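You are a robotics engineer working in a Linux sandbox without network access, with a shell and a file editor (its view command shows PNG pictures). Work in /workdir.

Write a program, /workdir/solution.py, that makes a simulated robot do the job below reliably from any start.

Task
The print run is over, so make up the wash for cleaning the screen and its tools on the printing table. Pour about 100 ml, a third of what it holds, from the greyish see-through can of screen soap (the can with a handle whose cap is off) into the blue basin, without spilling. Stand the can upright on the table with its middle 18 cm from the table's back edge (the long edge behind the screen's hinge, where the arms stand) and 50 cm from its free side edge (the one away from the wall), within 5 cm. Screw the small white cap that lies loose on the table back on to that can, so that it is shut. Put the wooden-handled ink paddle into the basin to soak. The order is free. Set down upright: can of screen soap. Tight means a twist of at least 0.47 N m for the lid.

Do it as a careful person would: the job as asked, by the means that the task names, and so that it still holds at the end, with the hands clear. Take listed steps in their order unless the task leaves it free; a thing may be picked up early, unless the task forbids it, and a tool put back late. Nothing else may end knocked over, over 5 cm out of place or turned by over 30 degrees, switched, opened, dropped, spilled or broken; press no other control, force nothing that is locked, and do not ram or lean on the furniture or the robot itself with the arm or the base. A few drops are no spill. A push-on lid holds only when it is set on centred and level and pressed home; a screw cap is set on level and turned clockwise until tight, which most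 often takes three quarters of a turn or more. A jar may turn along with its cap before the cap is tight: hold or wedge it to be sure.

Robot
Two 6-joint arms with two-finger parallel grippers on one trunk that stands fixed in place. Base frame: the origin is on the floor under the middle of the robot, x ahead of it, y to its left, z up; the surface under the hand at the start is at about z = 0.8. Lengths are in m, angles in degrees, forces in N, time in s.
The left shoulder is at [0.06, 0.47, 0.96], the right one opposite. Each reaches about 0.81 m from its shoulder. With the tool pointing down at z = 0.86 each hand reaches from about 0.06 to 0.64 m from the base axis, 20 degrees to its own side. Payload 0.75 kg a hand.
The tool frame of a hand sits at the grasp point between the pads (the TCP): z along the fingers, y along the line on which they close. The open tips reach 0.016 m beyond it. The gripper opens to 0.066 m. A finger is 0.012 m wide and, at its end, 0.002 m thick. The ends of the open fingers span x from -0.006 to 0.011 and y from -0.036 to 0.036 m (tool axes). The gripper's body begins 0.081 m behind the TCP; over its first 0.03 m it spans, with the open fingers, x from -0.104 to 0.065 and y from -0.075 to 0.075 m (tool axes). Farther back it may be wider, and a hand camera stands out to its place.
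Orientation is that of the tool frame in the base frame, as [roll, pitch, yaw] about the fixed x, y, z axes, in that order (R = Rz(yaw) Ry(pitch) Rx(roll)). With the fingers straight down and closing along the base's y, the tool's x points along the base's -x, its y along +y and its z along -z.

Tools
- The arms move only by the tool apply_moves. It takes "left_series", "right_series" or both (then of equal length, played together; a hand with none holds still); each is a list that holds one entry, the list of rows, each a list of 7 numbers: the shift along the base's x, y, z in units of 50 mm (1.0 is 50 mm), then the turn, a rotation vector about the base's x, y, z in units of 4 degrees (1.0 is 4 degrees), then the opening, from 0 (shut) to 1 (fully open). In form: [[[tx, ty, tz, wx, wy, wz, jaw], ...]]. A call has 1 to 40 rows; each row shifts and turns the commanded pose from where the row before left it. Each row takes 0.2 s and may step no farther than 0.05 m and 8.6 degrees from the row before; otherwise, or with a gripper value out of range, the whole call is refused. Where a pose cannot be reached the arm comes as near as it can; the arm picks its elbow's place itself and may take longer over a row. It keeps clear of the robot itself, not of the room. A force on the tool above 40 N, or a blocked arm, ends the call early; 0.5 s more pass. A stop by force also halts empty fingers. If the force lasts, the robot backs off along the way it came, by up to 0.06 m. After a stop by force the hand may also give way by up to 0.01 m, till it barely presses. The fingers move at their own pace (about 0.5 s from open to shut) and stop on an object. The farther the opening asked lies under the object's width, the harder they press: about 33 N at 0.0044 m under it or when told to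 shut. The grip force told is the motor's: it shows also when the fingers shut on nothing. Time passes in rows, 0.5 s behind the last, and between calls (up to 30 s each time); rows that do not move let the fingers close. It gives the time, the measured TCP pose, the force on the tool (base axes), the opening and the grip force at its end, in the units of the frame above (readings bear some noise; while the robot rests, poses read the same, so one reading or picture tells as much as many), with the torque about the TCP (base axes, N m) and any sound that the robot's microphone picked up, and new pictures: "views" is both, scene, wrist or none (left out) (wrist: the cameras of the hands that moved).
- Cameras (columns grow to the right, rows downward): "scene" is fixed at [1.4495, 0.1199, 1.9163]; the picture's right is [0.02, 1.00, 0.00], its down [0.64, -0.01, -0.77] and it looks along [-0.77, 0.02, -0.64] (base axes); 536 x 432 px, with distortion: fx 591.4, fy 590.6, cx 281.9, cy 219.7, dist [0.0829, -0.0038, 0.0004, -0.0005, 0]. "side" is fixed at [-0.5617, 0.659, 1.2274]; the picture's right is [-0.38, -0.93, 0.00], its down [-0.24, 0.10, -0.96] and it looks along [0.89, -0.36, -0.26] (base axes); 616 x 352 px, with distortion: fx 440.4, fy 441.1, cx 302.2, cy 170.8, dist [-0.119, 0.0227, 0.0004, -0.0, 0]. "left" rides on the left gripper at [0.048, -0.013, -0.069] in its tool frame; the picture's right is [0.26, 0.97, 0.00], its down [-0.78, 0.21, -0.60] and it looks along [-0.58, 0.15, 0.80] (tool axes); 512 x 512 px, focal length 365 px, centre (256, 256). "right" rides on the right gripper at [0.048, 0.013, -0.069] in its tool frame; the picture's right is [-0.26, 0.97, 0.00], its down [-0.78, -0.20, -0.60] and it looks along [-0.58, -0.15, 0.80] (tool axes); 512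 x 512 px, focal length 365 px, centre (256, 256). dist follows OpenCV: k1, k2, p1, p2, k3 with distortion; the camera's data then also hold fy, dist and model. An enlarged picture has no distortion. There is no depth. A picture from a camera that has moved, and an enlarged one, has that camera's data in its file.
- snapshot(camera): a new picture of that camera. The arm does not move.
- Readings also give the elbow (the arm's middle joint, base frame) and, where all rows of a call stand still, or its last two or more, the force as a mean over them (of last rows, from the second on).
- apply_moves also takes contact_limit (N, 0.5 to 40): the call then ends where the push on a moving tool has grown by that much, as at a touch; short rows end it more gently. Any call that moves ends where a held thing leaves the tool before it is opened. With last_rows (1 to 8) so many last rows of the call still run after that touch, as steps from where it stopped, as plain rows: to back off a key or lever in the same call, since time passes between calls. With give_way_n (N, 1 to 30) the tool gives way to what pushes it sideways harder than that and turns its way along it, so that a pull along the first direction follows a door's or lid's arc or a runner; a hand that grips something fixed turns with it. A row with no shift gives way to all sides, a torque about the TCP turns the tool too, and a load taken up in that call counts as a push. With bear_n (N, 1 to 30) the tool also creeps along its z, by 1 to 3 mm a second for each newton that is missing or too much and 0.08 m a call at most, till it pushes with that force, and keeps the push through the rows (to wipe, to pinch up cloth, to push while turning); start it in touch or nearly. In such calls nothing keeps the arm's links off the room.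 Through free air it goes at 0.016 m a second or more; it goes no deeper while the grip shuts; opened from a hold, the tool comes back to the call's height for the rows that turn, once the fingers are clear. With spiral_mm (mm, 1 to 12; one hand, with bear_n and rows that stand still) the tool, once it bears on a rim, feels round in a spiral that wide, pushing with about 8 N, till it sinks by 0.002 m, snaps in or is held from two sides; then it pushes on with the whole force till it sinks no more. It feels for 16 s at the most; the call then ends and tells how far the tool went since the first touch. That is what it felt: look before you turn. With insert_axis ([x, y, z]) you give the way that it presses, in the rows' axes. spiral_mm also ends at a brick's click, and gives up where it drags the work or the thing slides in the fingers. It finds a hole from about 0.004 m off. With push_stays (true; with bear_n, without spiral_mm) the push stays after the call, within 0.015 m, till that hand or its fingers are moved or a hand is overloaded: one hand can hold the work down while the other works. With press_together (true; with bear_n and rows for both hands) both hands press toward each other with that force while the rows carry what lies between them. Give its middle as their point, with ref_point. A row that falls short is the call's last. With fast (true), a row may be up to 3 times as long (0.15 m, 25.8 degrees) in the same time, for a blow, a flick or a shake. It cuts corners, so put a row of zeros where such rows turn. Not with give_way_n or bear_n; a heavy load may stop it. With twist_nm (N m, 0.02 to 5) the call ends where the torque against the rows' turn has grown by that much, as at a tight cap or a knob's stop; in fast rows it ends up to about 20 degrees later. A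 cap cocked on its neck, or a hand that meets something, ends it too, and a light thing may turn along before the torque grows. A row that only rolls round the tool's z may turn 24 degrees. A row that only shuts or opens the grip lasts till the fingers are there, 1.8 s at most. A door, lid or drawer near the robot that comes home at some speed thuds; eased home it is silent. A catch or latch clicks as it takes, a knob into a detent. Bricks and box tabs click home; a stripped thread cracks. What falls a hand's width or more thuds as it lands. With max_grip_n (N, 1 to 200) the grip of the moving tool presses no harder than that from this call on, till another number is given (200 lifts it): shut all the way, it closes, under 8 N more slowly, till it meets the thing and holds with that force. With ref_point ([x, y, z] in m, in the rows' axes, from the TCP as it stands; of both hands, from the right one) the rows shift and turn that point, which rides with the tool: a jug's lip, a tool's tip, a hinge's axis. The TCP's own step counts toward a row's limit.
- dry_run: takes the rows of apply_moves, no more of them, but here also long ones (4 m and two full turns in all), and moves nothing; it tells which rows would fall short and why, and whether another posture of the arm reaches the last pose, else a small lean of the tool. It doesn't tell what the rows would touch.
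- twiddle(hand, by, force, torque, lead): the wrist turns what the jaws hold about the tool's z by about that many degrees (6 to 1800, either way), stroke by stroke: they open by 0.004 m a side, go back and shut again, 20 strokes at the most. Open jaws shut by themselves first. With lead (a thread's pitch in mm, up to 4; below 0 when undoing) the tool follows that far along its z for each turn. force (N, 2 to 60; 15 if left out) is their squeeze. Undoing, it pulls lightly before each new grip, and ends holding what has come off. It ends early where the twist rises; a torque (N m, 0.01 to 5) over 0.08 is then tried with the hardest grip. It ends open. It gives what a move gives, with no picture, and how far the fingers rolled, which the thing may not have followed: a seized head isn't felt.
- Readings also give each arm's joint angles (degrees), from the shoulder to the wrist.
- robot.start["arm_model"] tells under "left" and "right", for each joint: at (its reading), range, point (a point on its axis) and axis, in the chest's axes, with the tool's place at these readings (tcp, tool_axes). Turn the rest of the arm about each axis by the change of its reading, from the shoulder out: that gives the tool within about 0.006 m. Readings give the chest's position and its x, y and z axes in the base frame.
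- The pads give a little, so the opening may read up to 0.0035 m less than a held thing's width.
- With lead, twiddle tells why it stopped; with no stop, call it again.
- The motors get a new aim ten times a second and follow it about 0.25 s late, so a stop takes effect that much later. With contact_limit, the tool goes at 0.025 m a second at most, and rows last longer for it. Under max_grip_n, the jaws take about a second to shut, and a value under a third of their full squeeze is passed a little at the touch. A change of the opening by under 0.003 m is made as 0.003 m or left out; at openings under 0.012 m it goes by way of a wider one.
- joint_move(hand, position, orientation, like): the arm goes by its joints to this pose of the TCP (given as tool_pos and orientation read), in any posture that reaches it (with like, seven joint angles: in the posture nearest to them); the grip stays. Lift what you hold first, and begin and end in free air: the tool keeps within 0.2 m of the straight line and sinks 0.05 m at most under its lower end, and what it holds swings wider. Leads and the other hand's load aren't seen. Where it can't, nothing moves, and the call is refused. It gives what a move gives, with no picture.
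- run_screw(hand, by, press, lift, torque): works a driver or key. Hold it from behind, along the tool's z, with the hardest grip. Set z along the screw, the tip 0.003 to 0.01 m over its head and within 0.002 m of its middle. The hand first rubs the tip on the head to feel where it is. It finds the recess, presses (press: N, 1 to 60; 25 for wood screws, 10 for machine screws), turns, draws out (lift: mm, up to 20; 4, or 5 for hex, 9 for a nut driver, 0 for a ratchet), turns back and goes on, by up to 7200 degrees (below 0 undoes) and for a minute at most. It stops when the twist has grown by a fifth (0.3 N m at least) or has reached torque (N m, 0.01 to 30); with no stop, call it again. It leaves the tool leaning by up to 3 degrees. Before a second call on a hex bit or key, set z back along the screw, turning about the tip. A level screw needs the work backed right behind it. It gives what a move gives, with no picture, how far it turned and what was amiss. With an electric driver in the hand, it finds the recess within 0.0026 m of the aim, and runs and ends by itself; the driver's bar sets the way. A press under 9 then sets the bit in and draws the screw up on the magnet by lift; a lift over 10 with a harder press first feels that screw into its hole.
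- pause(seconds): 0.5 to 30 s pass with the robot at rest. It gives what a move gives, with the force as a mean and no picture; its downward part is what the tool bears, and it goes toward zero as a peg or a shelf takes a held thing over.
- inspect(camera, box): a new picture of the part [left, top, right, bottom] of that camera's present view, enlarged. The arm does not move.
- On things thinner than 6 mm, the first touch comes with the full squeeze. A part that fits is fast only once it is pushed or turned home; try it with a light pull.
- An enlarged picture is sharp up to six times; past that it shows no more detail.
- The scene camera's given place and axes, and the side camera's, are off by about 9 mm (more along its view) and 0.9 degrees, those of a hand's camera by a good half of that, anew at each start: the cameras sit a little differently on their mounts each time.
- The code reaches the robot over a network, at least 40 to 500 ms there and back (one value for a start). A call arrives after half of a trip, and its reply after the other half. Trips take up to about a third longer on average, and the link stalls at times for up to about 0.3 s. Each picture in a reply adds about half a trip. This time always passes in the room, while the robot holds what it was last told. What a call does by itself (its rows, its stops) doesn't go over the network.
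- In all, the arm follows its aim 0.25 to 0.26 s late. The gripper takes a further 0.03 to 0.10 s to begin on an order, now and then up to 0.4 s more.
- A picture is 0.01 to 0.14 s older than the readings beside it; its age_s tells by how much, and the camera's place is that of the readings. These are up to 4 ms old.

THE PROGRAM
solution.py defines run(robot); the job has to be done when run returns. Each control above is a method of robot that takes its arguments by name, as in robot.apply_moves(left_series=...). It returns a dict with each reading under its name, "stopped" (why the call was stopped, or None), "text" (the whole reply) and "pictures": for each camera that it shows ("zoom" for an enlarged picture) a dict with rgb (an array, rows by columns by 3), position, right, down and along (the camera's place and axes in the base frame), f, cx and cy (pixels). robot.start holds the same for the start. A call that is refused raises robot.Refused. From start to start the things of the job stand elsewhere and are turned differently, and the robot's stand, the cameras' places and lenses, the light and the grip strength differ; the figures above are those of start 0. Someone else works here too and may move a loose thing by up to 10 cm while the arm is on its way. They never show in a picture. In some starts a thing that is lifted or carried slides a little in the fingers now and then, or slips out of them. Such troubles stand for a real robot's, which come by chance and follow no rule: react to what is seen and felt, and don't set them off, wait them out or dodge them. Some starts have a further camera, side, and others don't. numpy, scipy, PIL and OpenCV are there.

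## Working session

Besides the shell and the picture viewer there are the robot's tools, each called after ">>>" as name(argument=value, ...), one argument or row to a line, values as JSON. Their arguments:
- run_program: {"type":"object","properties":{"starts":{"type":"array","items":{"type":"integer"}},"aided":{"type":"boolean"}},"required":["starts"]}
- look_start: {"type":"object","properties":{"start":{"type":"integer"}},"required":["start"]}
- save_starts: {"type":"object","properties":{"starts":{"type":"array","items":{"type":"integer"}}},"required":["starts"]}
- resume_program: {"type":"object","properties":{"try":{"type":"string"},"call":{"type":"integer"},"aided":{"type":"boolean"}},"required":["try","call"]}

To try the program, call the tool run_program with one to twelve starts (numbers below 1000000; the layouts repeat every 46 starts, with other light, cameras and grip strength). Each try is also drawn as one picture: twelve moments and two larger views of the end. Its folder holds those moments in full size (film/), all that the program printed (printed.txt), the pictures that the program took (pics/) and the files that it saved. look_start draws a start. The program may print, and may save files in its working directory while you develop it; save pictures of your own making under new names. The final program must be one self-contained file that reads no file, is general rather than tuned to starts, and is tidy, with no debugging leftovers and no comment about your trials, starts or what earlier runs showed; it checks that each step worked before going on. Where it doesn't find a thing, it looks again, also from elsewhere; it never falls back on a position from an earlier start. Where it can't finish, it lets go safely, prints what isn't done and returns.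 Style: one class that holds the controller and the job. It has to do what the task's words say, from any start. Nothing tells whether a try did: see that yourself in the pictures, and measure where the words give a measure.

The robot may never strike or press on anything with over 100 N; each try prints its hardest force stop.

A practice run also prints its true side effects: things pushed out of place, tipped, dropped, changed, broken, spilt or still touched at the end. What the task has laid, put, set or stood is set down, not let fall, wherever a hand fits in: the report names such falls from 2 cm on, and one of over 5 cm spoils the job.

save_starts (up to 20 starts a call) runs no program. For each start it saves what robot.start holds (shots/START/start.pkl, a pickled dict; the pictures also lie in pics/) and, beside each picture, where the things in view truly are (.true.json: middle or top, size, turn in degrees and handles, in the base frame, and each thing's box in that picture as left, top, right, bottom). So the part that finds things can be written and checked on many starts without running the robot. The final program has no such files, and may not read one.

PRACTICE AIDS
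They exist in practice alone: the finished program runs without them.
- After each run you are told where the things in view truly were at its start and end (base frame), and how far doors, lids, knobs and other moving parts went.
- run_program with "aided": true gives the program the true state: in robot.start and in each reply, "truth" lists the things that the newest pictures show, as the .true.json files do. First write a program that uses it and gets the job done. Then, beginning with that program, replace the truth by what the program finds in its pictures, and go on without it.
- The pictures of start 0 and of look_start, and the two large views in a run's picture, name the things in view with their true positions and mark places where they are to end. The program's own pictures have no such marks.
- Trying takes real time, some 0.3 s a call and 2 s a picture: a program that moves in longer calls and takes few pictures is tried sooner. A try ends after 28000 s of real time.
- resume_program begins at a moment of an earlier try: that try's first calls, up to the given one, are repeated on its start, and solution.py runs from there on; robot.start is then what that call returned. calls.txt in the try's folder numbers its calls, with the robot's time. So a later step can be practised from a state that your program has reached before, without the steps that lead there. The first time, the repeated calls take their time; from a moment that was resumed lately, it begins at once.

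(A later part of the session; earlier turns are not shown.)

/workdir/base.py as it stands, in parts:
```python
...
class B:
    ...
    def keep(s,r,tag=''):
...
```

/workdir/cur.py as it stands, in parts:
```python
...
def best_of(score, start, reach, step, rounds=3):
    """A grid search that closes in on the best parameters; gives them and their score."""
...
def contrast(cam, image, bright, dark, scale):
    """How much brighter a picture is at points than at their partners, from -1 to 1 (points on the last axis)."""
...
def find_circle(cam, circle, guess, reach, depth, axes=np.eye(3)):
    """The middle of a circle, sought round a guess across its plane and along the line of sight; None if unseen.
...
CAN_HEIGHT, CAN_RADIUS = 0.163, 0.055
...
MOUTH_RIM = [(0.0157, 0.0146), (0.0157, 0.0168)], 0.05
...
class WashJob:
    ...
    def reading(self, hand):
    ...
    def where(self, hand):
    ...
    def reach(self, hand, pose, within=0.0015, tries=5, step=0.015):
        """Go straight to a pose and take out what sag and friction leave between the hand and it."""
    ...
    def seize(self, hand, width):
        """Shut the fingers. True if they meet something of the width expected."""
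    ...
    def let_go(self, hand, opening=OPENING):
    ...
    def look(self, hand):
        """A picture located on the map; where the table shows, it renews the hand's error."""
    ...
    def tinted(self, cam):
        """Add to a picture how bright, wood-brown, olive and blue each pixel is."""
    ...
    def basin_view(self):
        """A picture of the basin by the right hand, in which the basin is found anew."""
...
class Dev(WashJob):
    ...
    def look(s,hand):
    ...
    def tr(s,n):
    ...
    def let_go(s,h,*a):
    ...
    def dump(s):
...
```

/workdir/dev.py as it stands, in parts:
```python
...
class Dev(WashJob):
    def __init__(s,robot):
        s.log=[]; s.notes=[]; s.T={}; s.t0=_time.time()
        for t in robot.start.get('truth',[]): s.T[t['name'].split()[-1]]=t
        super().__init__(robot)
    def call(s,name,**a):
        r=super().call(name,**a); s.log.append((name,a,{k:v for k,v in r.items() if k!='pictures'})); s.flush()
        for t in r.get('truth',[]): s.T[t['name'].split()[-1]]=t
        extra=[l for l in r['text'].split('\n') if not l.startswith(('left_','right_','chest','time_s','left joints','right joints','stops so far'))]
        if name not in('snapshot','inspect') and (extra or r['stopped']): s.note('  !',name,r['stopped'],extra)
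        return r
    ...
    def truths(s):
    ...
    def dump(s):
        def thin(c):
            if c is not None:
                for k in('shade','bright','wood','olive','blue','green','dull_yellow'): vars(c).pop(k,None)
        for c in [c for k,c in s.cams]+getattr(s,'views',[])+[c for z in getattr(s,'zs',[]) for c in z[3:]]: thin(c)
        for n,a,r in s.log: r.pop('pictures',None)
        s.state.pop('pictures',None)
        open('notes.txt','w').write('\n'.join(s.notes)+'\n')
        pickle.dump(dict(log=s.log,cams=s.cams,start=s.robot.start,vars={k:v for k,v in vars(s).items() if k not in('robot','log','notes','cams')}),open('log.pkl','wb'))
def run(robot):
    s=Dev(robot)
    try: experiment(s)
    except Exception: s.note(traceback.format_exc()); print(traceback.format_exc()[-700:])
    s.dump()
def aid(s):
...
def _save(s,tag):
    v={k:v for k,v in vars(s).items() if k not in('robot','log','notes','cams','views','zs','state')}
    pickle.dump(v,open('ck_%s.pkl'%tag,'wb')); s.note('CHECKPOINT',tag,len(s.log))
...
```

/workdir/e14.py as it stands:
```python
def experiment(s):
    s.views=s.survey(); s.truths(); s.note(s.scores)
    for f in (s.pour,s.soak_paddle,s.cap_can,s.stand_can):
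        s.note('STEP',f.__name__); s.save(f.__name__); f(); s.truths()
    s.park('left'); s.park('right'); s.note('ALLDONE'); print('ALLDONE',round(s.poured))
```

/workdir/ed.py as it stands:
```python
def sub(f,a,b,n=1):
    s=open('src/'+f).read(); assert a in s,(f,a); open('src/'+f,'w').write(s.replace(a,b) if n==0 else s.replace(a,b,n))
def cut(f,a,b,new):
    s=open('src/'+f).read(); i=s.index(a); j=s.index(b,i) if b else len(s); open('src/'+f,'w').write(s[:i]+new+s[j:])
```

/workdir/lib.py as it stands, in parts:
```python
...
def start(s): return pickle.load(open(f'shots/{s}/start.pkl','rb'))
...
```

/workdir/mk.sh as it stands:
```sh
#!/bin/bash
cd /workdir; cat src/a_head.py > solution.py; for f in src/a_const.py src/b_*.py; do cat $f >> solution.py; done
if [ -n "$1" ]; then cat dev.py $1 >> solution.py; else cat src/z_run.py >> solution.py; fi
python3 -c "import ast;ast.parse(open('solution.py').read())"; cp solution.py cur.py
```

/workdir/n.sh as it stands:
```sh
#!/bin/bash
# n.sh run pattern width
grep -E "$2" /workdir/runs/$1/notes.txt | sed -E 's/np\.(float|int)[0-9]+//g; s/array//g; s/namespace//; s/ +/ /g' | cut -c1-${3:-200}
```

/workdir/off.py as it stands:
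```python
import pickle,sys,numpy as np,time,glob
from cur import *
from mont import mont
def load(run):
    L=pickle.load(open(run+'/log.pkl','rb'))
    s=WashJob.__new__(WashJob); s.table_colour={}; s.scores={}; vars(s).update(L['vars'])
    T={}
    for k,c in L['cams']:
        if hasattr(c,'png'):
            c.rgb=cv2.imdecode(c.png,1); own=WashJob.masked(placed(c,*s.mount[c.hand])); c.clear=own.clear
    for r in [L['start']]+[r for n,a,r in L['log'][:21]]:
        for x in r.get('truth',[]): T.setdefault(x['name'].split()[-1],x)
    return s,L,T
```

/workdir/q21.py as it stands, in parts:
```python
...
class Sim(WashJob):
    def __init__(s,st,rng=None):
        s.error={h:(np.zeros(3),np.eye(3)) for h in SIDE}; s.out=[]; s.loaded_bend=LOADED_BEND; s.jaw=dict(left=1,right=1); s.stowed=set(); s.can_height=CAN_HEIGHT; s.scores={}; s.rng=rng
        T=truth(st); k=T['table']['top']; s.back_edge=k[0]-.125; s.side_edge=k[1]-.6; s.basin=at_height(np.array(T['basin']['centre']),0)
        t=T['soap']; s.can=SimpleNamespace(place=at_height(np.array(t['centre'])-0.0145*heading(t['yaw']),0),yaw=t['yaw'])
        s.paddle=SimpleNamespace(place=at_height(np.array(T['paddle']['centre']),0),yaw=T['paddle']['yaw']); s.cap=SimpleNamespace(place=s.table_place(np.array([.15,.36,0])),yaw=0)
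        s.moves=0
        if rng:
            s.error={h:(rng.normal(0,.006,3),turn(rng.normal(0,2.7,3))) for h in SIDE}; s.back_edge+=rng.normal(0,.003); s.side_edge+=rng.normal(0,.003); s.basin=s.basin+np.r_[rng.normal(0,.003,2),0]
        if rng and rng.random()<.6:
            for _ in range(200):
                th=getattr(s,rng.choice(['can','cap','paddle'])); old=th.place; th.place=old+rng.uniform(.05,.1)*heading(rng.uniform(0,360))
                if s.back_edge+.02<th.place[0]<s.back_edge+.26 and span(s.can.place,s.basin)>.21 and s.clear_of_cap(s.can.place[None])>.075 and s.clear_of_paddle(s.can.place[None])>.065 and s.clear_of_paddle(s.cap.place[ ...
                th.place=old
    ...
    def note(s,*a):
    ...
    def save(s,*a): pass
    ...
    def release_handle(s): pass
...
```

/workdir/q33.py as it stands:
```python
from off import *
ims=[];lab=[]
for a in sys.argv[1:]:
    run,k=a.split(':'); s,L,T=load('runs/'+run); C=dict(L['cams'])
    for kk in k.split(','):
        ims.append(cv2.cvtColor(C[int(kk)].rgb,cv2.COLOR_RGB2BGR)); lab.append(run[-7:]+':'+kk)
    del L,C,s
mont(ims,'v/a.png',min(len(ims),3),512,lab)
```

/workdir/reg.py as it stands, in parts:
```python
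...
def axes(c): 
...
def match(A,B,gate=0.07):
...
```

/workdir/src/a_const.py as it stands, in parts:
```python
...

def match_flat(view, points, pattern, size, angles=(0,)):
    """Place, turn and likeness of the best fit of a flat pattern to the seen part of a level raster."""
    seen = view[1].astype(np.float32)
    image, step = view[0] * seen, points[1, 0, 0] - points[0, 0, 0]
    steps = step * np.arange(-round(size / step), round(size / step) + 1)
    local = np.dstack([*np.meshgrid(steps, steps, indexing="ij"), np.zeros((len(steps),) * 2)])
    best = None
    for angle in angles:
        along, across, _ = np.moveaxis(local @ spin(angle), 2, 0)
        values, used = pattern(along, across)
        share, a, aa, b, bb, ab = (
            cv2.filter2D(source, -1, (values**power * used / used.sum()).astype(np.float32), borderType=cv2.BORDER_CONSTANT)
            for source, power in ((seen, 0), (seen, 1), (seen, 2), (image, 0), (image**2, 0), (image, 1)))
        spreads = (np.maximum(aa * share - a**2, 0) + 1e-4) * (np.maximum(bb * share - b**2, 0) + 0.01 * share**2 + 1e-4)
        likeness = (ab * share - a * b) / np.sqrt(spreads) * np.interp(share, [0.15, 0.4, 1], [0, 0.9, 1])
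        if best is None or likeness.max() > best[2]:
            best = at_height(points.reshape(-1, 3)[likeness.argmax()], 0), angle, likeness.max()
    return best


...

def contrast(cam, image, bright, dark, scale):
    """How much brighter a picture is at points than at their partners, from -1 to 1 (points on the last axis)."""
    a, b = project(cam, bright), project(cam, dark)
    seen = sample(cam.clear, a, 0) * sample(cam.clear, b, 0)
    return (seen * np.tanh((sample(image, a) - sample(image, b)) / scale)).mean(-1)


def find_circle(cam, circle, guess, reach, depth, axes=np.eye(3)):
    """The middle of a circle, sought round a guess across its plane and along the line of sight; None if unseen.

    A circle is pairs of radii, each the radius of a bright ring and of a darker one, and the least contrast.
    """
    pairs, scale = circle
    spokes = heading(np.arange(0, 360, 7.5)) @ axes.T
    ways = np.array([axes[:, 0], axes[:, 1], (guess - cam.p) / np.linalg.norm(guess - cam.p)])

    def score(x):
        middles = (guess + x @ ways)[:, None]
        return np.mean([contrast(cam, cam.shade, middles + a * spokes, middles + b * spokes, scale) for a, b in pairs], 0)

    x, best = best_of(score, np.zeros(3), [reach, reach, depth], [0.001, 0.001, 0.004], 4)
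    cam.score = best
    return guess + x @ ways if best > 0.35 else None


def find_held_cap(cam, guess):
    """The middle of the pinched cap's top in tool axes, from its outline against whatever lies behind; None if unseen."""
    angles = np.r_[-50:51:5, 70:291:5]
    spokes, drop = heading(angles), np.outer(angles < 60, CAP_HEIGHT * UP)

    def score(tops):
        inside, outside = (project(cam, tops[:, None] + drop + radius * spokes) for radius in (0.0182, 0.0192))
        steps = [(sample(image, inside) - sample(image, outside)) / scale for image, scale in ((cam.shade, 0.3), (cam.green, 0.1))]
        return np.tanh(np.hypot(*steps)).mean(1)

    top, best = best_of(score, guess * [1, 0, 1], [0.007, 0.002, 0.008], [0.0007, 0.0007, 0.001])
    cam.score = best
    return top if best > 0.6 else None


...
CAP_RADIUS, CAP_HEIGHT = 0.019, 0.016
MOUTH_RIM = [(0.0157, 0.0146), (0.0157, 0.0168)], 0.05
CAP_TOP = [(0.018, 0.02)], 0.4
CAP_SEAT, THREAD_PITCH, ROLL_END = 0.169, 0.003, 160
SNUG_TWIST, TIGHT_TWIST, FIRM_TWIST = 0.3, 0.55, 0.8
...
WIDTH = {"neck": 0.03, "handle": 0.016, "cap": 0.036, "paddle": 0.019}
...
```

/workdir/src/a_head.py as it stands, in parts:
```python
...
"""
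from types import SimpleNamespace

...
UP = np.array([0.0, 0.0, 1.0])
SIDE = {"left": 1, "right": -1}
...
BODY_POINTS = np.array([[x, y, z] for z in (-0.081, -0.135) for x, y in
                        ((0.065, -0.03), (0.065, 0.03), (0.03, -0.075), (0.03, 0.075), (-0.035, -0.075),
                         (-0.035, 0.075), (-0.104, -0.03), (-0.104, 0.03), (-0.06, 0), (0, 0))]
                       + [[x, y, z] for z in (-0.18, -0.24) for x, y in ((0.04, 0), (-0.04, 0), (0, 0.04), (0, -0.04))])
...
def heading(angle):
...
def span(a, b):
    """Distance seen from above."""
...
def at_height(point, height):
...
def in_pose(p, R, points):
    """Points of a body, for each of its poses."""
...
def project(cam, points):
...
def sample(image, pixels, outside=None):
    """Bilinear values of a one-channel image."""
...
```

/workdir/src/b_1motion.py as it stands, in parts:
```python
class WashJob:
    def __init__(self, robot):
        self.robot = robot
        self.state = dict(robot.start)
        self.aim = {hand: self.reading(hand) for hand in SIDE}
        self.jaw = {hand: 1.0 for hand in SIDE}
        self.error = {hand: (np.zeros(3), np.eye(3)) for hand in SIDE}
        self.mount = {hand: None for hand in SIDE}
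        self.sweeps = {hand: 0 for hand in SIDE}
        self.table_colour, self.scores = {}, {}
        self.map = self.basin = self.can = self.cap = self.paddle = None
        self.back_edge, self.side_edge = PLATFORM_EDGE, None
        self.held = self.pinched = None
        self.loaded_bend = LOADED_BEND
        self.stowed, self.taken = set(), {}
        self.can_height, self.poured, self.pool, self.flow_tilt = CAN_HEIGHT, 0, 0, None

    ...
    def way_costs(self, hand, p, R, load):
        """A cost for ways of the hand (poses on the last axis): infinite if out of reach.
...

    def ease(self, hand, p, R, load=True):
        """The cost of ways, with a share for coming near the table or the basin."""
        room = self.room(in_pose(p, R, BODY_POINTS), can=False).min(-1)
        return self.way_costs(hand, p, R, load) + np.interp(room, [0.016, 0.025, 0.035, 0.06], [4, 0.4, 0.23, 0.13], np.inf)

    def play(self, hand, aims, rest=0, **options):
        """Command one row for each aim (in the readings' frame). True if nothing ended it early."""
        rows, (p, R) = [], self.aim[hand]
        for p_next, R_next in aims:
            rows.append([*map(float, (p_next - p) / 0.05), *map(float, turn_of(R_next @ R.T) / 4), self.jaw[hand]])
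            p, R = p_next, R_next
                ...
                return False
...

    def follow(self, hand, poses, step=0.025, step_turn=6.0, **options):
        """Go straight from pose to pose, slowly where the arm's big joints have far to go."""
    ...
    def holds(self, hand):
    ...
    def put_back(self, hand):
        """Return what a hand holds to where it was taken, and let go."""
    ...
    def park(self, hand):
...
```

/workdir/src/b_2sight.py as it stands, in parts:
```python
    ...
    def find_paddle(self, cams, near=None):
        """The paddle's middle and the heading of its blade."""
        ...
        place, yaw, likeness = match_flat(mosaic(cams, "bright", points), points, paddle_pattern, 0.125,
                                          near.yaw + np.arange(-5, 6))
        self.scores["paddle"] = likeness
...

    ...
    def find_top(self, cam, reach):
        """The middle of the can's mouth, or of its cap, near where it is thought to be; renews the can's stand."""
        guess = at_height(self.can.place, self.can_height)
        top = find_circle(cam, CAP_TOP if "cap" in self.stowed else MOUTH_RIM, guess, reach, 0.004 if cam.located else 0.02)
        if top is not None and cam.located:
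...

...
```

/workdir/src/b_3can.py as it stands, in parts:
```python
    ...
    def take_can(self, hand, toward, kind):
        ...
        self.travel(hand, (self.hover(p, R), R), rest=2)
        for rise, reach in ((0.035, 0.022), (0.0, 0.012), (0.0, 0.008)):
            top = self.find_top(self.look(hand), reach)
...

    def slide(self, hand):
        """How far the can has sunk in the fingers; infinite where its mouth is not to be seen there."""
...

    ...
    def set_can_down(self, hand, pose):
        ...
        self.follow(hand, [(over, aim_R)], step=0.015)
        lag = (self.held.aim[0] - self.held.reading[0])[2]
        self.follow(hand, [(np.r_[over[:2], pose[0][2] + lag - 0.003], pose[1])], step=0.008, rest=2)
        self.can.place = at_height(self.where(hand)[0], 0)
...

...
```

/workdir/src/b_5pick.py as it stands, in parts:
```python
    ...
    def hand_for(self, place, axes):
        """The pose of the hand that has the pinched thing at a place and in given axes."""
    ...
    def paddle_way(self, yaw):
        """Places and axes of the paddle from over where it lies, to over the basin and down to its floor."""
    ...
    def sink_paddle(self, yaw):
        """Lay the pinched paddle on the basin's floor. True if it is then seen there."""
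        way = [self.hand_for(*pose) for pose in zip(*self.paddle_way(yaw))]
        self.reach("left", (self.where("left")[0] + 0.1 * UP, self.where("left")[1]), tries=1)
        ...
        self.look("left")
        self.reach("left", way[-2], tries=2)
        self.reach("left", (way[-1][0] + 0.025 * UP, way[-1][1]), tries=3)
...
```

```bash
cd /workdir && cat > q39.py <<'EOF'
from off import *
import re
D=[]
for f in sorted(glob.glob('runs/02[234]*/log.pkl')):
    run=f.split('/')[1]; s,L,T=load('runs/'+run); C=dict(L['cams']); tr={}; t=None
    for i,(n,a,r) in enumerate(L['log']):
        for x in r.get('truth',[]):
            if x['name'].endswith('soap'): t=x
        tr[i+1]=t
    rows=[]
    for l in open('runs/'+run+'/notes.txt'):
        if 'STEP stand_can' in l or 'REL tight' in l: break
        m=re.match(r'\[(\d+) \d+\] top (None|\[.*?\]) ([\d.-]+)',l)
        if m and int(m[1]) in C and C[int(m[1])].located:
            k=int(m[1]); t=tr[k]; ax=at_height(np.array(t['centre'])-0.0145*heading(t['yaw']),CAN_HEIGHT)
            rows.append((k,None if m[2]=='None' else np.array(m[2][1:-1].split(),float),float(m[3]),ax))
    for k,top,sc,ax in rows:
        c=C[k]; near=[t-a for kk,t,s_,a in rows if t is not None and s_>.5 and np.linalg.norm(a-ax)<.06]
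        if not near: continue
        ref=at_height(ax+np.median(near,0),CAN_HEIGHT)
        if np.linalg.norm(ref-c.p)>.35 or not (np.abs(project(c,ref)-256)<250).all(): continue
        if sc<.47 or k%5==0:
            c=s.tinted(c); D.append(dict(run=run,k=k,ref=ref,sc=sc,cam=SimpleNamespace(p=c.p,R=c.R,f=c.f,c=c.c,shade=c.shade.astype(np.float16),clear=c.clear)))
    del s,L,C
pickle.dump(D,open('mouth.pkl','wb')); print(len(D))
EOF
python3 q39.py; cat > q40.py <<'EOF'
from off import *
D=pickle.load(open('mouth.pkl','rb')); sp=heading(np.arange(0,360,7.5))
for d in D: d['cam'].shade=d['cam'].shade.astype(np.float32); v=d['cam'].p-d['ref']; d['slope']=np.degrees(np.arcsin(v[2]/np.linalg.norm(v)))
steep=[d for d in D if d['slope']>80]; print(len(steep))
res=[]
for d in steep[:40]:
    c=d['cam']; top=find_circle(c,MOUTH_RIM,d['ref'],.003,.004)
    if top is None: continue
    def sc(x): 
        m=(top-x[:,:1]*UP)[:,None]; return contrast(c,c.shade,m+(x[:,1:2,None]+.0006)*sp,m+(x[:,1:2,None]-.0006)*sp,.3)
    x,b=best_of(sc,[.02,.015],[.012,.003],[.001,.0002]); res.append([*x,b])
print(np.percentile(res,[10,50,90],axis=0))
EOF
python3 q40.py
```

```text
136
62
[[0.012  0.0134 0.5529]
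 [0.0195 0.0143 0.8834]
 [0.0293 0.0156 0.9837]]
```

```bash
cd /workdir && cat > q41.py <<'EOF'
from off import *
D=pickle.load(open('mouth.pkl','rb')); sp=heading(np.arange(0,360,7.5)); rng=np.random.default_rng(0)
def find(cam,guess,reach,depth,w):
    ways=np.array([[1,0,0],[0,1,0],(guess-cam.p)/np.linalg.norm(guess-cam.p)])
    def score(x):
        m=(guess+x@ways)[:,None]
        r=np.mean([contrast(cam,cam.shade,m+a*sp,m+b*sp,.05) for a,b in MOUTH_RIM[0]],0)
        if w: r=r+w*np.maximum(0,contrast(cam,cam.shade,m-.02*UP+.0155*sp,m-.02*UP+.0131*sp,.4))
        return r
    x,b=best_of(score,np.zeros(3),[reach,reach,depth],[.001,.001,.004],4); return guess+x@ways,b
out=[]
for d in D:
    c=d['cam']; c.shade=c.shade.astype(np.float32); v=c.p-d['ref']; sl=np.degrees(np.arcsin(v[2]/np.linalg.norm(v))); row=[sl,np.linalg.norm(v)*1e3]
    g=d['ref']+np.r_[rng.normal(0,.004,2),0]; off=d['ref']+rng.uniform(.04,.1)*heading(rng.uniform(0,360))
    for w in(0,.3):
        t,b=find(c,g,.016,.004,w); row+=[span(t,d['ref'])*1e3,(t-d['ref'])[2]*1e3,b,find(c,off,.016,.004,w)[1]]
    out.append(row)
    if min(row[4],row[8])<.4 or max(row[2],row[6])>3.5: print(d['run'],d['k'],np.round(row,2))
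out=np.array(out); print(np.percentile(out,[0,5,50,95,100],axis=0).round(2))
EOF
python3 q41.py
```

```text
022_start1 268 [ 84.25 121.24   2.36  -0.5    0.37   0.16   2.36  -0.5    0.52   0.16]
022_start135 84 [ 75.6  156.14  14.15   8.72   0.41   0.21  14.15   8.72   0.54   0.31]
022_start135 125 [79.71 82.73  1.12  3.44  0.39  0.2   0.95  2.46  0.66  0.22]
022_start14 264 [ 81.25 124.21   4.92   0.49   0.43   0.2    4.81   0.     0.62   0.2 ]
022_start2 29 [81.22 74.08  7.74  2.95  0.4   0.    1.48  2.46  0.69  0.01]
022_start2 45 [ 64.86 126.47   0.54  -4.18   0.67   0.27   4.45   3.25   0.57   0.27]
022_start2 140 [79.5  74.65  8.8  -1.95  0.48  0.21  1.18 -1.95  0.67  0.24]
022_start2 174 [ 83.24 115.66   1.06  -0.99   0.4    0.16   1.06  -0.99   0.67   0.16]
022_start2 176 [80.72 76.45  7.71 -0.98  0.46  0.01  0.87 -2.46  0.69  0.01]
022_start4 41 [ 86.94 110.03   0.31   0.5    0.35   0.07   0.15   1.49   0.62   0.07]
022_start4 375 [ 86.8  112.58   1.02   2.5    0.39   0.31   1.02   2.5    0.67   0.31]
022_start4 378 [80.84 80.09  8.06  4.48  0.5   0.    1.02  1.99  0.74  0.  ]
022_start4 412 [ 86.91 139.61   0.75   3.5    0.39   0.19   0.81   2.5    0.67   0.26]
022_start4 416 [82.43 78.85  6.54  3.96  0.45  0.08  0.53  1.49  0.74  0.08]
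023_start2 389 [ 46.52 223.42   3.83  -6.5    0.78   0.09   3.83  -6.5    0.78   0.1 ]
023_start3 416 [ 83.98 123.56   1.45   2.     0.36   0.13   1.45   2.     0.5    0.13]
023_start3 484 [ 85.68 120.08   2.21  -7.93   0.27   0.24   0.92  -1.98   0.43   0.24]
023_start3 543 [ 83.77 123.12   0.49   1.49   0.38   0.23   1.28   3.97   0.52   0.23]
023_start5 431 [ 83.36 118.56   3.37   0.99   0.32   0.25   3.37   0.99   0.47   0.25]
023_start5 485 [ 83.52 120.37   3.77   1.99   0.3    0.21   2.65   0.5    0.49   0.19]
023_start5 540 [ 82.73 118.99   2.57   0.5    0.38   0.     2.57   0.5    0.56   0.  ]
023_start5 610 [ 84.03 122.62   2.73   0.5    0.39   0.12   2.73   0.5    0.57   0.12]
024_start24 74 [ 84.43 133.24   0.61   3.48   0.36   0.29   0.61   3.48   0.65   0.33]
024_start24 94 [ 84.59 105.94   0.52   0.99   0.38   0.32   0.52   0.99   0.67   0.32]
024_start24 161 [ 83.64 125.24   0.77   3.48   0.38   0.28   0.77   3.48   0.66   0.29]
024_start24 166 [78.66 81.54  9.74  4.34  0.44  0.16  0.72  0.97  0.58  0.16]
024_start24 181 [ 81.64 112.19   1.38   6.95   0.33   0.27   1.38   6.95   0.62   0.25]
024_start24 229 [ 83.49 131.97   0.47  -1.     0.38   0.29   0.47  -1.     0.66   0.29]
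024_start9 167 [39.9  59.35  5.08  2.8   0.33  0.19  9.25  1.4   0.43  0.25]
[[ 32.45  59.35   0.06  -7.93   0.27   0.     0.04  -6.5    0.42   0.  ]
 [ 45.52  74.11   0.18  -3.17   0.36   0.     0.16  -3.17   0.51   0.  ]
 [ 79.16 121.93   0.8    0.49   0.51   0.19   0.84   0.5    0.69   0.2 ]
 [ 86.42 197.89   5.44   4.55   0.73   0.29   3.29   4.56   0.81   0.31]
 [ 87.57 245.26  14.15   8.72   0.82   0.35  14.15   8.72   0.86   0.35]]
```

```bash
cd /workdir && cat > /tmp/ed7.py <<'EOF'
from ed import *
cut('a_const.py','def find_circle(','def find_held_cap','''def find_circle(cam, rings, guess, reach, depth, axes=np.eye(3)):
    """The middle of a round top, sought round a guess across its plane and along the line of sight; None if unseen."""
    spokes = heading(np.arange(0, 360, 7.5)) @ axes.T
    ways = np.array([axes[:, 0], axes[:, 1], (guess - cam.p) / np.linalg.norm(guess - cam.p)])

    def score(x):
        total = 0
        for weight, below, bright, dark, scale in rings:
            middles = (guess + x @ ways - below * axes[:, 2])[:, None]
            total += weight * contrast(cam, middles + bright * spokes, middles + dark * spokes, scale)
        return total

    x, best = best_of(score, np.zeros(3), [reach, reach, depth], [0.0008, 0.0008, max(0.002, depth / 5)])
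    cam.score = best
    return guess + x @ ways if best > 0.38 else None


''')
sub('a_const.py','def contrast(cam, image, bright, dark, scale):','def contrast(cam, bright, dark, scale):')
sub('a_const.py','(sample(image, a) - sample(image, b)) / scale','(sample(cam.shade, a) - sample(cam.shade, b)) / scale')
cut('a_const.py','MOUTH_RIM =','CAP_SEAT,','''# Round edges as they show: weight, depth under the top, radius of the bright and of the dark side, least contrast.
MOUTH_RINGS = [(0.5, 0, 0.0157, 0.0146, 0.05), (0.5, 0, 0.0157, 0.0168, 0.05), (0.3, 0.02, 0.0155, 0.0131, 0.4)]
CAP_RINGS = [(1, 0, 0.018, 0.02, 0.4)]
''')
sub('b_2sight.py','CAP_TOP if "cap" in self.stowed else MOUTH_RIM','CAP_RINGS if "cap" in self.stowed else MOUTH_RINGS')
sub('b_3can.py','MOUTH_RIM','MOUTH_RINGS')
EOF
PYTHONPATH=. python3 /tmp/ed7.py; ./mk.sh e14.py; cat > q41.py <<'EOF'
from off import *
D=pickle.load(open('mouth.pkl','rb')); rng=np.random.default_rng(0); out=[]; t0=time.time()
for d in D:
    c=d['cam']; c.shade=c.shade.astype(np.float32); v=c.p-d['ref']; sl=np.degrees(np.arcsin(v[2]/np.linalg.norm(v))); row=[sl,np.linalg.norm(v)*1e3]
    g=d['ref']+np.r_[rng.normal(0,.004,2),0]; off=d['ref']+rng.uniform(.04,.1)*heading(rng.uniform(0,360))
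    t=find_circle(c,MOUTH_RINGS,g,.016,.004); b=c.score; find_circle(c,MOUTH_RINGS,off,.022,.004)
    row+=[99 if t is None else span(t,d['ref'])*1e3,99 if t is None else (t-d['ref'])[2]*1e3,b,c.score]
    out.append(row)
    if row[4]<.48 or row[2]>3.5 or row[5]>.33: print(d['run'],d['k'],np.round(row,2))
out=np.array(out); print(np.percentile(out,[0,5,50,95,100],axis=0).round(2),(time.time()-t0)/len(D))
EOF
python3 q41.py
```

```text
022_start1 45 [ 86.51 105.55   1.28   0.     0.74   0.35]
022_start135 84 [ 75.6  156.14  13.51   6.3    0.51   0.31]
022_start14 264 [ 81.25 124.21   4.79   0.     0.62   0.25]
023_start3 484 [ 85.68 120.08   1.36   2.48   0.44   0.22]
023_start5 431 [ 83.36 118.56   3.26   0.99   0.47   0.24]
024_start24 49 [ 84.65 126.6    0.82   4.49   0.68   0.38]
024_start43 280 [ 56.97 136.83   1.62  -0.85   0.47   0.16]
024_start43 282 [ 52.72 116.26  99.    99.     0.38   0.29]
024_start9 100 [ 58.47 116.07   1.37  -3.79   0.6    0.62]
024_start9 105 [40.24 75.63  1.32 -1.97  0.71  0.33]
024_start9 167 [39.9  59.35  9.1   1.05  0.43  0.28]
[[ 32.45  59.35   0.08  -5.06   0.38   0.  ]
 [ 45.52  74.11   0.17  -2.9    0.49   0.01]
 [ 79.16 121.93   0.74   0.5    0.68   0.23]
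 [ 86.42 197.89   3.15   4.56   0.8    0.32]
 [ 87.57 245.26  99.    99.     0.85   0.62]] 0.7544482525657205
```

```bash
cd /workdir && python3 - <<'EOF'
import sys; sys.path.insert(0,'.')
from ed import *
sub('a_const.py','total += weight * contrast(cam, middles + bright * spokes, middles + dark * spokes, scale)','total += weight * np.maximum(0, contrast(cam, middles + bright * spokes, middles + dark * spokes, scale))')
EOF
./mk.sh e14.py; python3 q41.py; ./n.sh 024_start9 '' 170 | awk -F'[][ ]' '$2>=160 && $2<=170'; python3 q33.py 024_start43:282 024_start9:167 022_start135:84
```

```text
022_start1 45 [ 86.51 105.55   0.92  -2.49   0.78   0.35]
022_start135 84 [ 75.6  156.14  11.22  -3.39   0.65   0.3 ]
022_start14 264 [ 81.25 124.21   4.79   0.     0.62   0.25]
022_start4 412 [ 86.91 139.61   0.74  -0.5    0.77   0.33]
023_start3 175 [43.84 72.62  0.55 -0.34  0.79  0.33]
023_start3 375 [ 72.47 160.9    1.8    1.43   0.7    0.34]
023_start3 484 [ 85.68 120.08   1.36   2.48   0.44   0.26]
023_start5 431 [ 83.36 118.56   3.26   0.99   0.47   0.27]
023_start5 585 [ 81.89 191.62   4.07  -1.98   0.79   0.23]
024_start24 49 [ 84.65 126.6    0.32  -2.99   0.79   0.38]
024_start24 74 [ 84.43 133.24   0.76  -1.49   0.79   0.35]
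024_start24 159 [ 81.14 124.45   0.66  -1.48   0.78   0.37]
024_start24 161 [ 83.64 125.24   0.62  -1.     0.78   0.38]
024_start24 365 [ 46.86 232.33   3.81  -5.11   0.69   0.1 ]
024_start43 282 [ 52.72 116.26   1.75  -1.94   0.44   0.4 ]
024_start9 100 [ 58.47 116.07   1.37  -3.79   0.61   0.54]
024_start9 167 [39.9  59.35  9.1   1.05  0.43  0.28]
[[ 32.45  59.35   0.09  -6.91   0.43   0.  ]
 [ 45.52  74.11   0.19  -4.41   0.51   0.01]
 [ 79.16 121.93   0.81  -1.48   0.74   0.25]
 [ 86.42 197.89   2.89   3.35   0.79   0.34]
 [ 87.57 245.26  11.22   6.74   0.85   0.54]] 0.7894305323853212
[160 292] look left 722 [4.8 5.8 4.4] [-2.7 5.7 0.4]
[160 292] top [ 0.5378 -0.0519 0.963 ] 0.58 yaw 320 13.54 -40.0
[160 292] ERR basin [-1 -2] can (([-1, 0]), 0) at [ 0.5389 -0.0517 0.8 ] -40.0 tilt 0 pad (([-1, 0]), 0) cap [-1 0]
[160 292] STEP soak_paddle
[160 292] CHECKPOINT soak_paddle 160
[160 292] paddle cost 0.892
[160 292] MOVE ('right', (0), (5), ([ 0.558, -0.126, 0.8 ]), (0))
[163 304] look right 357 [ 3.6 -12.1 -12.4] [-0.8 3.7 -0.4]
[163 304] top [ 0.5377 -0.0515 0.9616] 0.54 yaw 320 9.43 -40.0
[165 307] look right 187 [ 5.3 -16.8 -12.3] [-1.1 3.4 -1.6]
[165 307] top [ 0.5379 -0.0517 0.9612] 0.59 yaw 320 7.62 -40.0
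[167 309] look right 32 [ 4.2 -17.4 -13.2] [-1. 2.8 -2.2]
[167 309] top [ 0.5288 -0.0519 0.964 ] 0.39 yaw 320 0.47 -40.0
```

View /workdir/v/a.png

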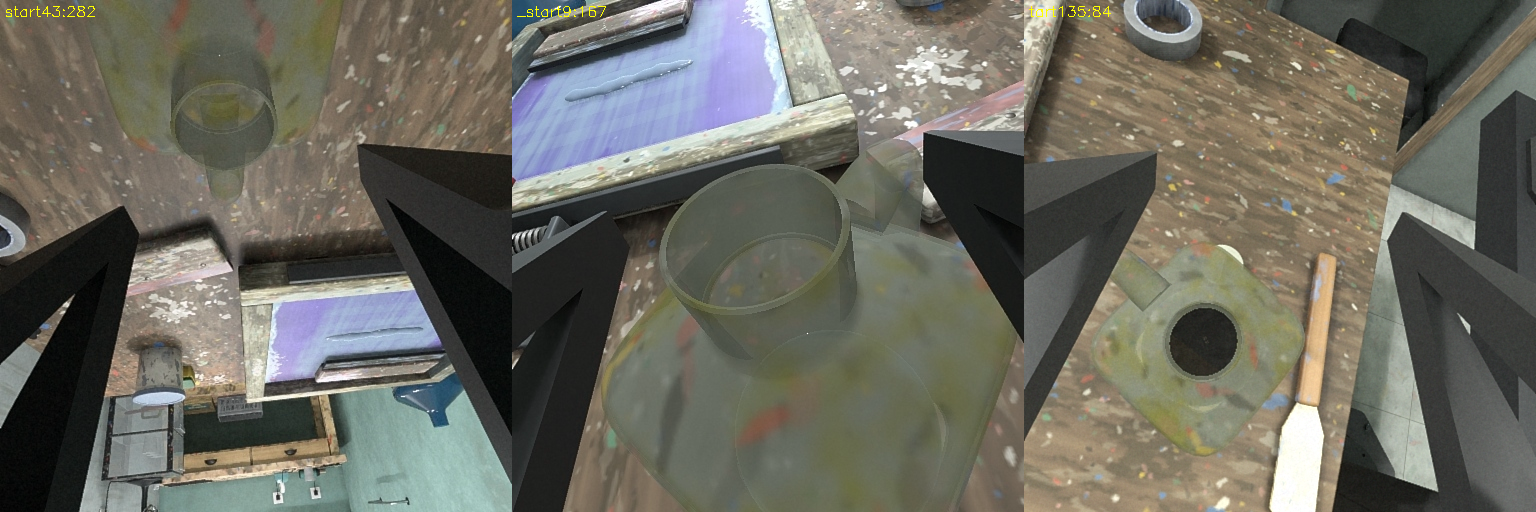

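```bash
cd /workdir && cat > /tmp/ed8.py <<'EOF'
from ed import *
sub('a_const.py','total += weight * np.maximum(0, contrast(cam, middles + bright * spokes, middles + dark * spokes, scale))',
'''edge = contrast(cam, middles + bright * spokes, middles + dark * spokes, scale)
            total += weight * (np.maximum(edge, 0) if below else edge)''')
sub('a_const.py','''along the line of sight; None if unseen."""
    spokes''','''along the line of sight; None if unseen.

    An edge that lies under the top may be hidden, so it counts only where it shows.
    """
    spokes''')
cut('b_3can.py','        for rise, reach in ((0.035, 0.022)','    def slide(','''        for rise, reach in ((0.035, 0.022), (0.0, 0.012), (0.0, 0.006)):
            top = self.find_top(self.look(hand), reach)
            if top is not None:
                self.reach(hand, (top + below + rise * UP, R), tries=1 if rise else 4)
            elif reach > 0.01:
                break
        else:
            self.held = SimpleNamespace(top=-R.T @ below, axes=self.where(hand)[1].T,
                                        sag=(self.aim[hand][0] - self.reading(hand)[0])[2])
            if self.seize(hand, WIDTH["cap" if "cap" in self.stowed else "neck"]):
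                return True
        self.let_go(hand)
        return False

''')
sub('b_3can.py','''        lag = (self.held.aim[0] - self.held.reading[0])[2]
''','')
sub('b_3can.py','pose[0][2] + lag - 0.003','pose[0][2] + self.held.sag - 0.003')
sub('a_const.py','def match_flat(view, points, pattern, size, angles=(0,)):','def match_flat(view, points, pattern, size, angles=(0,), near=None):')
sub('a_const.py','''        if best is None or likeness.max() > best[2]:''','''        if near is not None:
            likeness -= np.maximum(span(points, near) - 0.01, 0)
        if best is None or likeness.max() > best[2]:''')
sub('b_2sight.py','near.yaw + np.arange(-5, 6))','near.yaw + np.arange(-5, 6), near.place)')
EOF
PYTHONPATH=. python3 /tmp/ed8.py; ./mk.sh e14.py; python3 q41.py | tail -5; cat > q42.py <<'EOF'
from off import *
import re
for f in sorted(glob.glob('runs/02[234]*/log.pkl')):
    run=f.split('/')[1]; s,L,T=load('runs/'+run); C=dict(L['cams']); prev=None; o=''
    for l in open('runs/'+run+'/notes.txt'):
        m=re.match(r'\[(\d+) \d+\] sight paddle (.*)',l)
        if m:
            k=int(m[1]); t=[x for n,a,r in L['log'][:k] for x in r.get('truth',[]) if x['name'].endswith('paddle')][-1]
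            true=SimpleNamespace(place=at_height(np.array(t['centre']),0),yaw=t['yaw']); c=s.tinted(C[k])
            r=s.find_paddle([c],true); o+=' | %d %s %.2f'%(k,r and np.round((r.place-true.place)[:2]*1e3).astype(int),s.scores['paddle'])
            for d in(-.06,.06):
                r=s.find_paddle([c],SimpleNamespace(place=true.place+d*heading(true.yaw),yaw=true.yaw)); o+=' %s'%(r and int(span(r.place,true.place)*1e3))
    print(run,o); del s,L,C
EOF
python3 q42.py
```

```text
[[ 32.45  59.35   0.08  -5.11   0.42   0.  ]
 [ 45.52  74.11   0.17  -3.29   0.51   0.01]
 [ 79.16 121.93   0.75   0.5    0.68   0.23]
 [ 86.42 197.89   2.92   4.44   0.8    0.32]
 [ 87.57 245.26  13.51   6.74   0.85   0.62]] 0.7066205003682304
022_start1  | 164 [-1 -1] 0.81 3 2 | 166 [-1  1] 0.79 1 1
022_start135  | 223 [-2 -7] 0.85 6 6 | 225 [-2 -8] 0.81 6 8 | 244 None 0.42 None None
022_start14  | 161 [1 2] 0.84 2 2 | 163 [1 5] 0.83 2 5
022_start2  | 194 None 0.48 None None | 216 None 0.52 None None | 238 None 0.51 None None | 260 None 0.55 None None | 282 None 0.51 None None | 304 None 0.54 None None | 326 None 0.54 None None
022_start4  | 315 [ 4 -1] 0.86 4 4 | 317 [4 0] 0.80 3 3 | 348 [ 2 -2] 0.86 4 4 | 350 [ 4 -1] 0.79 2 3
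022_start5 
023_start2  | 250 [0 5] 0.72 3 18 | 252 [0 5] 0.68 5 17
023_start3  | 234 [ 2 -1] 0.70 2 19 | 236 [ 2 -1] 0.66 2 19
023_start43 
023_start5  | 152 [5 4] 0.81 4 5 | 154 [5 6] 0.82 6 7 | 194 [5 5] 0.81 5 6 | 196 [5 6] 0.81 6 7 | 235 [5 4] 0.80 4 6 | 237 [4 7] 0.85 6 8 | 283 [ 4 -2] 0.69 3 16 | 285 [ 2 -4] 0.65 None 16 | 322 [4 4] 0.86 4 4 | 324 [2 5] 0.85 4 6
024_start135 
024_start15  | 131 [ 1 -4] 0.84 2 3 | 133 [ 1 -6] 0.84 3 6
024_start24  | 204 [0 4] 0.75 3 3 | 206 [0 5] 0.69 4 8
024_start3  | 229 [ 2 -6] 0.85 5 6 | 231 [ 2 -8] 0.83 6 8
024_start43  | 150 [-2 -1] 0.73 2 18 | 152 [-2  0] 0.69 2 18 | 168 [-4  0] 0.74 3 3 | 170 [-4  0] 0.64 None None
024_start9  | 185 [-2  5] 0.76 4 5 | 187 [-2  4] 0.67 3 None | 211 [0 2] 0.73 2 None | 213 [0 4] 0.70 2 17 | 235 [-2  4] 0.75 2 4 | 237 [-2  4] 0.68 3 13
```

```bash
cd /workdir && cat > /tmp/ed9.py <<'EOF'
from ed import *
cut('b_1motion.py','    def ease(self','    def play(','''    def ease(self, hand, p, R, load=True):
        """The cost of ways, with shares for coming near the table or the basin, and for grips that have failed."""
        room = self.room(in_pose(p, R, BODY_POINTS), can=False).min(-1)
        cost = self.way_costs(hand, p, R, load) + np.interp(room, [0.016, 0.025, 0.035, 0.06], [4, 0.4, 0.23, 0.13], np.inf)
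        for place, axes in self.failed[hand]:
            cost += ((np.linalg.norm(p - place, axis=-1) < 0.02) & ((R * axes).sum((-1, -2)) > 2.97)).any(-1)
        return cost

''')
sub('b_1motion.py','''        self.sweeps = {hand: 0 for hand in SIDE}
''','''        self.sweeps = {hand: 0 for hand in SIDE}
        self.failed = {hand: [] for hand in SIDE}
''')
sub('b_3can.py','''                return True
        self.let_go(hand)
        return False

    def slide''','''                return True
        self.failed[hand].append((p, R))
        self.let_go(hand)
        return False

    def slide''')
sub('b_5pick.py','''                return True
        self.let_go(hand)
        return False
''','''                return True
        self.failed[hand].append(pose)
        self.let_go(hand)
        return False
''')
sub('b_6cap.py','''                return True
        self.release_handle()
''','''                return True
        self.failed["left"].append((p[2], R[2]))
        self.release_handle()
''')
cut('b_5pick.py','        way = [self.hand_for(*pose) for pose','        self.reach("left", way[-2], tries=2)','''        def hand_way():
            return [self.hand_for(*pose) for pose in zip(*self.paddle_way(yaw))]

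        self.reach("left", (self.where("left")[0] + 0.1 * UP, self.where("left")[1]), tries=1)
        over = self.holds("left") and self.follow("left", hand_way()[:-2], rest=2) and self.basin_view()
        self.park("right")
        self.look("left")
        if not (over and self.holds("left")):
            self.put_back("left")
            return False
        way = hand_way()
        self.reach("left", way[-3], within=0.01, tries=1)
''')
open('src/b_7job.py','w').write('''
    def attempt(self, step):
        """Run a step. If it cannot be finished, put back what the hands hold and give the reason."""
        try:
            step()
            return None
        except Exception as trouble:
            reason = str(trouble)
        for hand in ("right", "left"):
            if self.jaw[hand] < 1:
                with suppress(Trouble):
                    self.put_back(hand)
        return reason

    def do(self):
        steps = {"pour the soap": self.pour, "soak the paddle": self.soak_paddle,
                 "screw the cap on": self.cap_can, "stand the can in its place": self.stand_can}
        unseen = self.attempt(self.survey) and self.attempt(self.survey)
        for name, step in steps.items():
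            reason = unseen or self.attempt(step)
            print(f"Not done: {name}, because {reason}." if reason else f"Done: {name}.")
        for hand in SIDE:
            with suppress(Trouble):
                self.park(hand)
''')
sub('a_head.py','from types import SimpleNamespace','from contextlib import suppress\nfrom types import SimpleNamespace')
open('src/z_run.py','w').write('''

def run(robot):
    WashJob(robot).do()
''')
EOF
PYTHONPATH=. python3 /tmp/ed9.py; sed -i 's/s.out=\[\]; s.loaded_bend/s.out=[]; s.failed=dict(left=[],right=[]); s.loaded_bend/' q21.py; cat > e16.py <<'EOF'
def experiment(s):
    def attempt(step):
        s.note('STEP',step.__name__); s.save(step.__name__)
        def traced():
            try:
                r=step()
                if step.__name__=='survey': s.views=r; s.note(s.scores)
            except Exception: s.note('FAILED',traceback.format_exc()); raise
        r=WashJob.attempt(s,traced)
        if s.map is not None and s.side_edge is not None: s.truths()
        return r
    import io,contextlib
    s.attempt=attempt; o=io.StringIO()
    with contextlib.redirect_stdout(o): s.do()
    print(round(s.poured),'ml',o.getvalue().count('Done'),[l for l in o.getvalue().split('\n') if l.startswith('Not')])
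EOF
python3 - <<'EOF'
s=open('/workdir/dev.py').read()
s=s.replace("'views','zs','state')","'views','zs','state','attempt')").replace("if k not in('robot','log','notes','cams')})","if k not in('robot','log','notes','cams','attempt')})")
s=s.replace("for t in robot.start.get('truth',[]): s.T[t['name'].split()[-1]]=t","for t in robot.start.get('truth',[]): s.keep(t)").replace("for t in r.get('truth',[]): s.T[t['name'].split()[-1]]=t","for t in r.get('truth',[]): s.keep(t)")
s=s.replace("    cams=[]\n","    cams=[]\n    def keep(s,t):\n        k=t['name'].split()[-1]\n        if k!='lid' or t['name']=='lid': s.T[k]=t\n",1)
open('/workdir/dev.py','w').write(s)
EOF
./mk.sh e16.py; python3 q21.py 0 43
```

```text
43 7 r5/-30(70) r5/-30(87) P(54) | cinf r3/0(77) paddle-r0 c1.1 paddle-l30 yaw195 | r5/15(82) cap-r0 r5/0(82) r1/105(74) st(0.40,-0.21) 101 cap-r0 | r5/0(92) | 4
0.15217391304347827 281.5859375
```

>>> run_program(
  starts=[135,6,12,17,21,27,29,36],
  aided=true,
)

```text
start 135: the program ran to its end; ended at 709 s after 391 calls; force stops 0; side effects: none; picture: runs/025_start135/film.png
truly, at the start (base frame, m): can of screen soap middle [0.577, -0.185, 0.881], turned 41.0 degrees; blue basin middle [0.468, 0.224, 0.856], turned -77.0 degrees; back strip of the printing table top [0.445, 0.03, 0.8], turned 90.0 degrees; ink paddle middle [0.366, -0.153, 0.806], turned 96.0 degrees
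truly, at the end (base frame, m): can of screen soap middle [0.507, -0.056, 0.881], turned 88.0 degrees; blue basin middle [0.475, 0.23, 0.856], turned -78.0 degrees; back strip of the printing table top [0.445, 0.03, 0.8], turned 90.0 degrees; ink paddle middle [0.473, 0.233, 0.811], turned -133.0 degrees
105 ml 4 []

start 6: the program ran to its end; ended at 700 s after 402 calls; force stops 0; side effects: none; picture: runs/025_start6/film.png
truly, at the start (base frame, m): can of screen soap middle [0.501, 0.188, 0.881], turned 68.0 degrees; blue basin middle [0.447, 0.463, 0.856], turned 85.0 degrees; back strip of the printing table top [0.445, 0.23, 0.8], turned 90.0 degrees; ink paddle middle [0.345, -0.042, 0.806], turned 92.0 degrees
truly, at the end (base frame, m): can of screen soap middle [0.491, 0.118, 0.881], turned 57.0 degrees; blue basin middle [0.45, 0.44, 0.856], turned 86.0 degrees; back strip of the printing table top [0.445, 0.23, 0.8], turned 90.0 degrees; ink paddle middle [0.444, 0.439, 0.812], turned 105.0 degrees; lid middle [0.483, 0.106, 0.959], turned 123.0 degrees
102 ml 4 []

start 12: the program ran to its end; ended at 898 s after 466 calls; force stops 0; side effects: none; picture: runs/025_start12/film.png
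truly, at the start (base frame, m): can of screen soap middle [0.52, -0.174, 0.881], turned 5.0 degrees; blue basin middle [0.428, 0.325, 0.856], turned -174.0 degrees; back strip of the printing table top [0.395, 0.08, 0.8], turned 90.0 degrees; ink paddle middle [0.33, -0.05, 0.806], turned 90.0 degrees; lid middle [0.42, -0.16, 0.808], turned 90.0 degrees
truly, at the end (base frame, m): can of screen soap middle [0.442, -0.005, 0.881], turned 102.0 degrees; blue basin middle [0.427, 0.33, 0.856], turned -175.0 degrees; back strip of the printing table top [0.395, 0.08, 0.8], turned 90.0 degrees; ink paddle middle [0.437, 0.337, 0.81], turned 121.0 degrees; lid middle [0.395, -0.375, 0.808], turned 65.0 degrees; roll of grey tape middle [0.572, -0.4, 0.812], turned 90.0 degrees
98 ml 3 ['Not done: screw the cap on, because the cap did not get on the can.']

start 17: the program ran to its end; ended at 686 s after 400 calls; force stops 7, the hardest at 40 N; side effects: none; picture: runs/025_start17/film.png
truly, at the start (base frame, m): can of screen soap middle [0.508, -0.089, 0.881], turned -88.0 degrees; blue basin middle [0.415, 0.309, 0.856], turned -172.0 degrees; back strip of the printing table top [0.395, 0.13, 0.8], turned 90.0 degrees; ink paddle middle [0.344, -0.001, 0.806], turned 84.0 degrees; lid middle [0.42, -0.11, 0.808], turned 90.0 degrees
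truly, at the end (base frame, m): can of screen soap middle [0.456, 0.04, 0.881], turned 82.0 degrees; blue basin middle [0.415, 0.309, 0.856], turned -173.0 degrees; back strip of the printing table top [0.395, 0.13, 0.8], turned 90.0 degrees; ink paddle middle [0.415, 0.309, 0.81], turned -120.0 degrees; roll of grey tape middle [0.572, -0.35, 0.812], turned 90.0 degrees
101 ml 4 []

start 21: the program ran to its end; ended at 937 s after 494 calls; force stops 0; side effects: none; picture: runs/025_start21/film.png
truly, at the start (base frame, m): can of screen soap middle [0.518, -0.051, 0.881], turned 172.0 degrees; blue basin middle [0.421, 0.428, 0.856], turned 85.0 degrees; back strip of the printing table top [0.395, 0.13, 0.8], turned 90.0 degrees; ink paddle middle [0.346, -0.016, 0.806], turned 96.0 degrees; lid middle [0.42, -0.11, 0.808], turned 90.0 degrees
truly, at the end (base frame, m): can of screen soap middle [0.448, 0.043, 0.881], turned 85.0 degrees; blue basin middle [0.421, 0.428, 0.856], turned 85.0 degrees; back strip of the printing table top [0.395, 0.13, 0.8], turned 90.0 degrees; ink paddle middle [0.423, 0.428, 0.811], turned -105.0 degrees; lid middle [0.39, -0.376, 0.808], turned 61.0 degrees; roll of grey tape middle [0.572, -0.35, 0.812], turned 90.0 degrees
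98 ml 3 ['Not done: screw the cap on, because the cap did not get on the can.']

start 27: the program ran to its end; ended at 870 s after 536 calls; force stops 0; side effects: none; picture: runs/025_start27/film.png
truly, at the start (base frame, m): can of screen soap middle [0.429, -0.005, 0.881], turned 103.0 degrees; blue basin middle [0.396, 0.361, 0.856], turned 93.0 degrees; back strip of the printing table top [0.395, 0.13, 0.8], turned 90.0 degrees; ink paddle middle [0.327, -0.089, 0.806], turned -90.0 degrees; lid middle [0.42, -0.11, 0.808], turned 90.0 degrees
truly, at the end (base frame, m): can of screen soap middle [0.46, 0.048, 0.881], turned 86.0 degrees; blue basin middle [0.41, 0.362, 0.856], turned 92.0 degrees; back strip of the printing table top [0.395, 0.13, 0.8], turned 90.0 degrees; ink paddle middle [0.41, 0.364, 0.811], turned -1.0 degrees; lid middle [0.393, -0.376, 0.808], turned 61.0 degrees; roll of grey tape middle [0.572, -0.35, 0.812], turned 90.0 degrees
106 ml 3 ['Not done: screw the cap on, because the cap did not get on the can.']

start 29: the program ran to its end; ended at 747 s after 446 calls; force stops 1, the hardest at 40 N; side effects: none; picture: runs/025_start29/film.png
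truly, at the start (base frame, m): can of screen soap middle [0.503, 0.083, 0.881], turned -169.0 degrees; blue basin middle [0.43, 0.359, 0.856], turned 94.0 degrees; back strip of the printing table top [0.395, 0.13, 0.8], turned 90.0 degrees; ink paddle middle [0.298, -0.066, 0.806], turned 91.0 degrees; lid middle [0.42, -0.11, 0.808], turned 90.0 degrees
truly, at the end (base frame, m): can of screen soap middle [0.456, 0.039, 0.881], turned 88.0 degrees; blue basin middle [0.434, 0.351, 0.856], turned 94.0 degrees; back strip of the printing table top [0.395, 0.13, 0.8], turned 90.0 degrees; ink paddle middle [0.429, 0.349, 0.81], turned 105.0 degrees; roll of grey tape middle [0.572, -0.35, 0.812], turned 90.0 degrees
103 ml 4 []

start 36: the program ran to its end; ended at 942 s after 519 calls; force stops 0; side effects: none; picture: runs/025_start36/film.png
truly, at the start (base frame, m): can of screen soap middle [0.529, -0.02, 0.881], turned 87.0 degrees; blue basin middle [0.437, 0.334, 0.856], turned 90.0 degrees; back strip of the printing table top [0.395, 0.18, 0.8], turned 90.0 degrees; ink paddle middle [0.346, -0.039, 0.806], turned 97.0 degrees; lid middle [0.42, -0.06, 0.808], turned 90.0 degrees
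truly, at the end (base frame, m): can of screen soap middle [0.455, 0.091, 0.881], turned 81.0 degrees; blue basin middle [0.437, 0.334, 0.856], turned 90.0 degrees; back strip of the printing table top [0.395, 0.18, 0.8], turned 90.0 degrees; ink paddle middle [0.436, 0.332, 0.81], turned 164.0 degrees
97 ml 4 []
```

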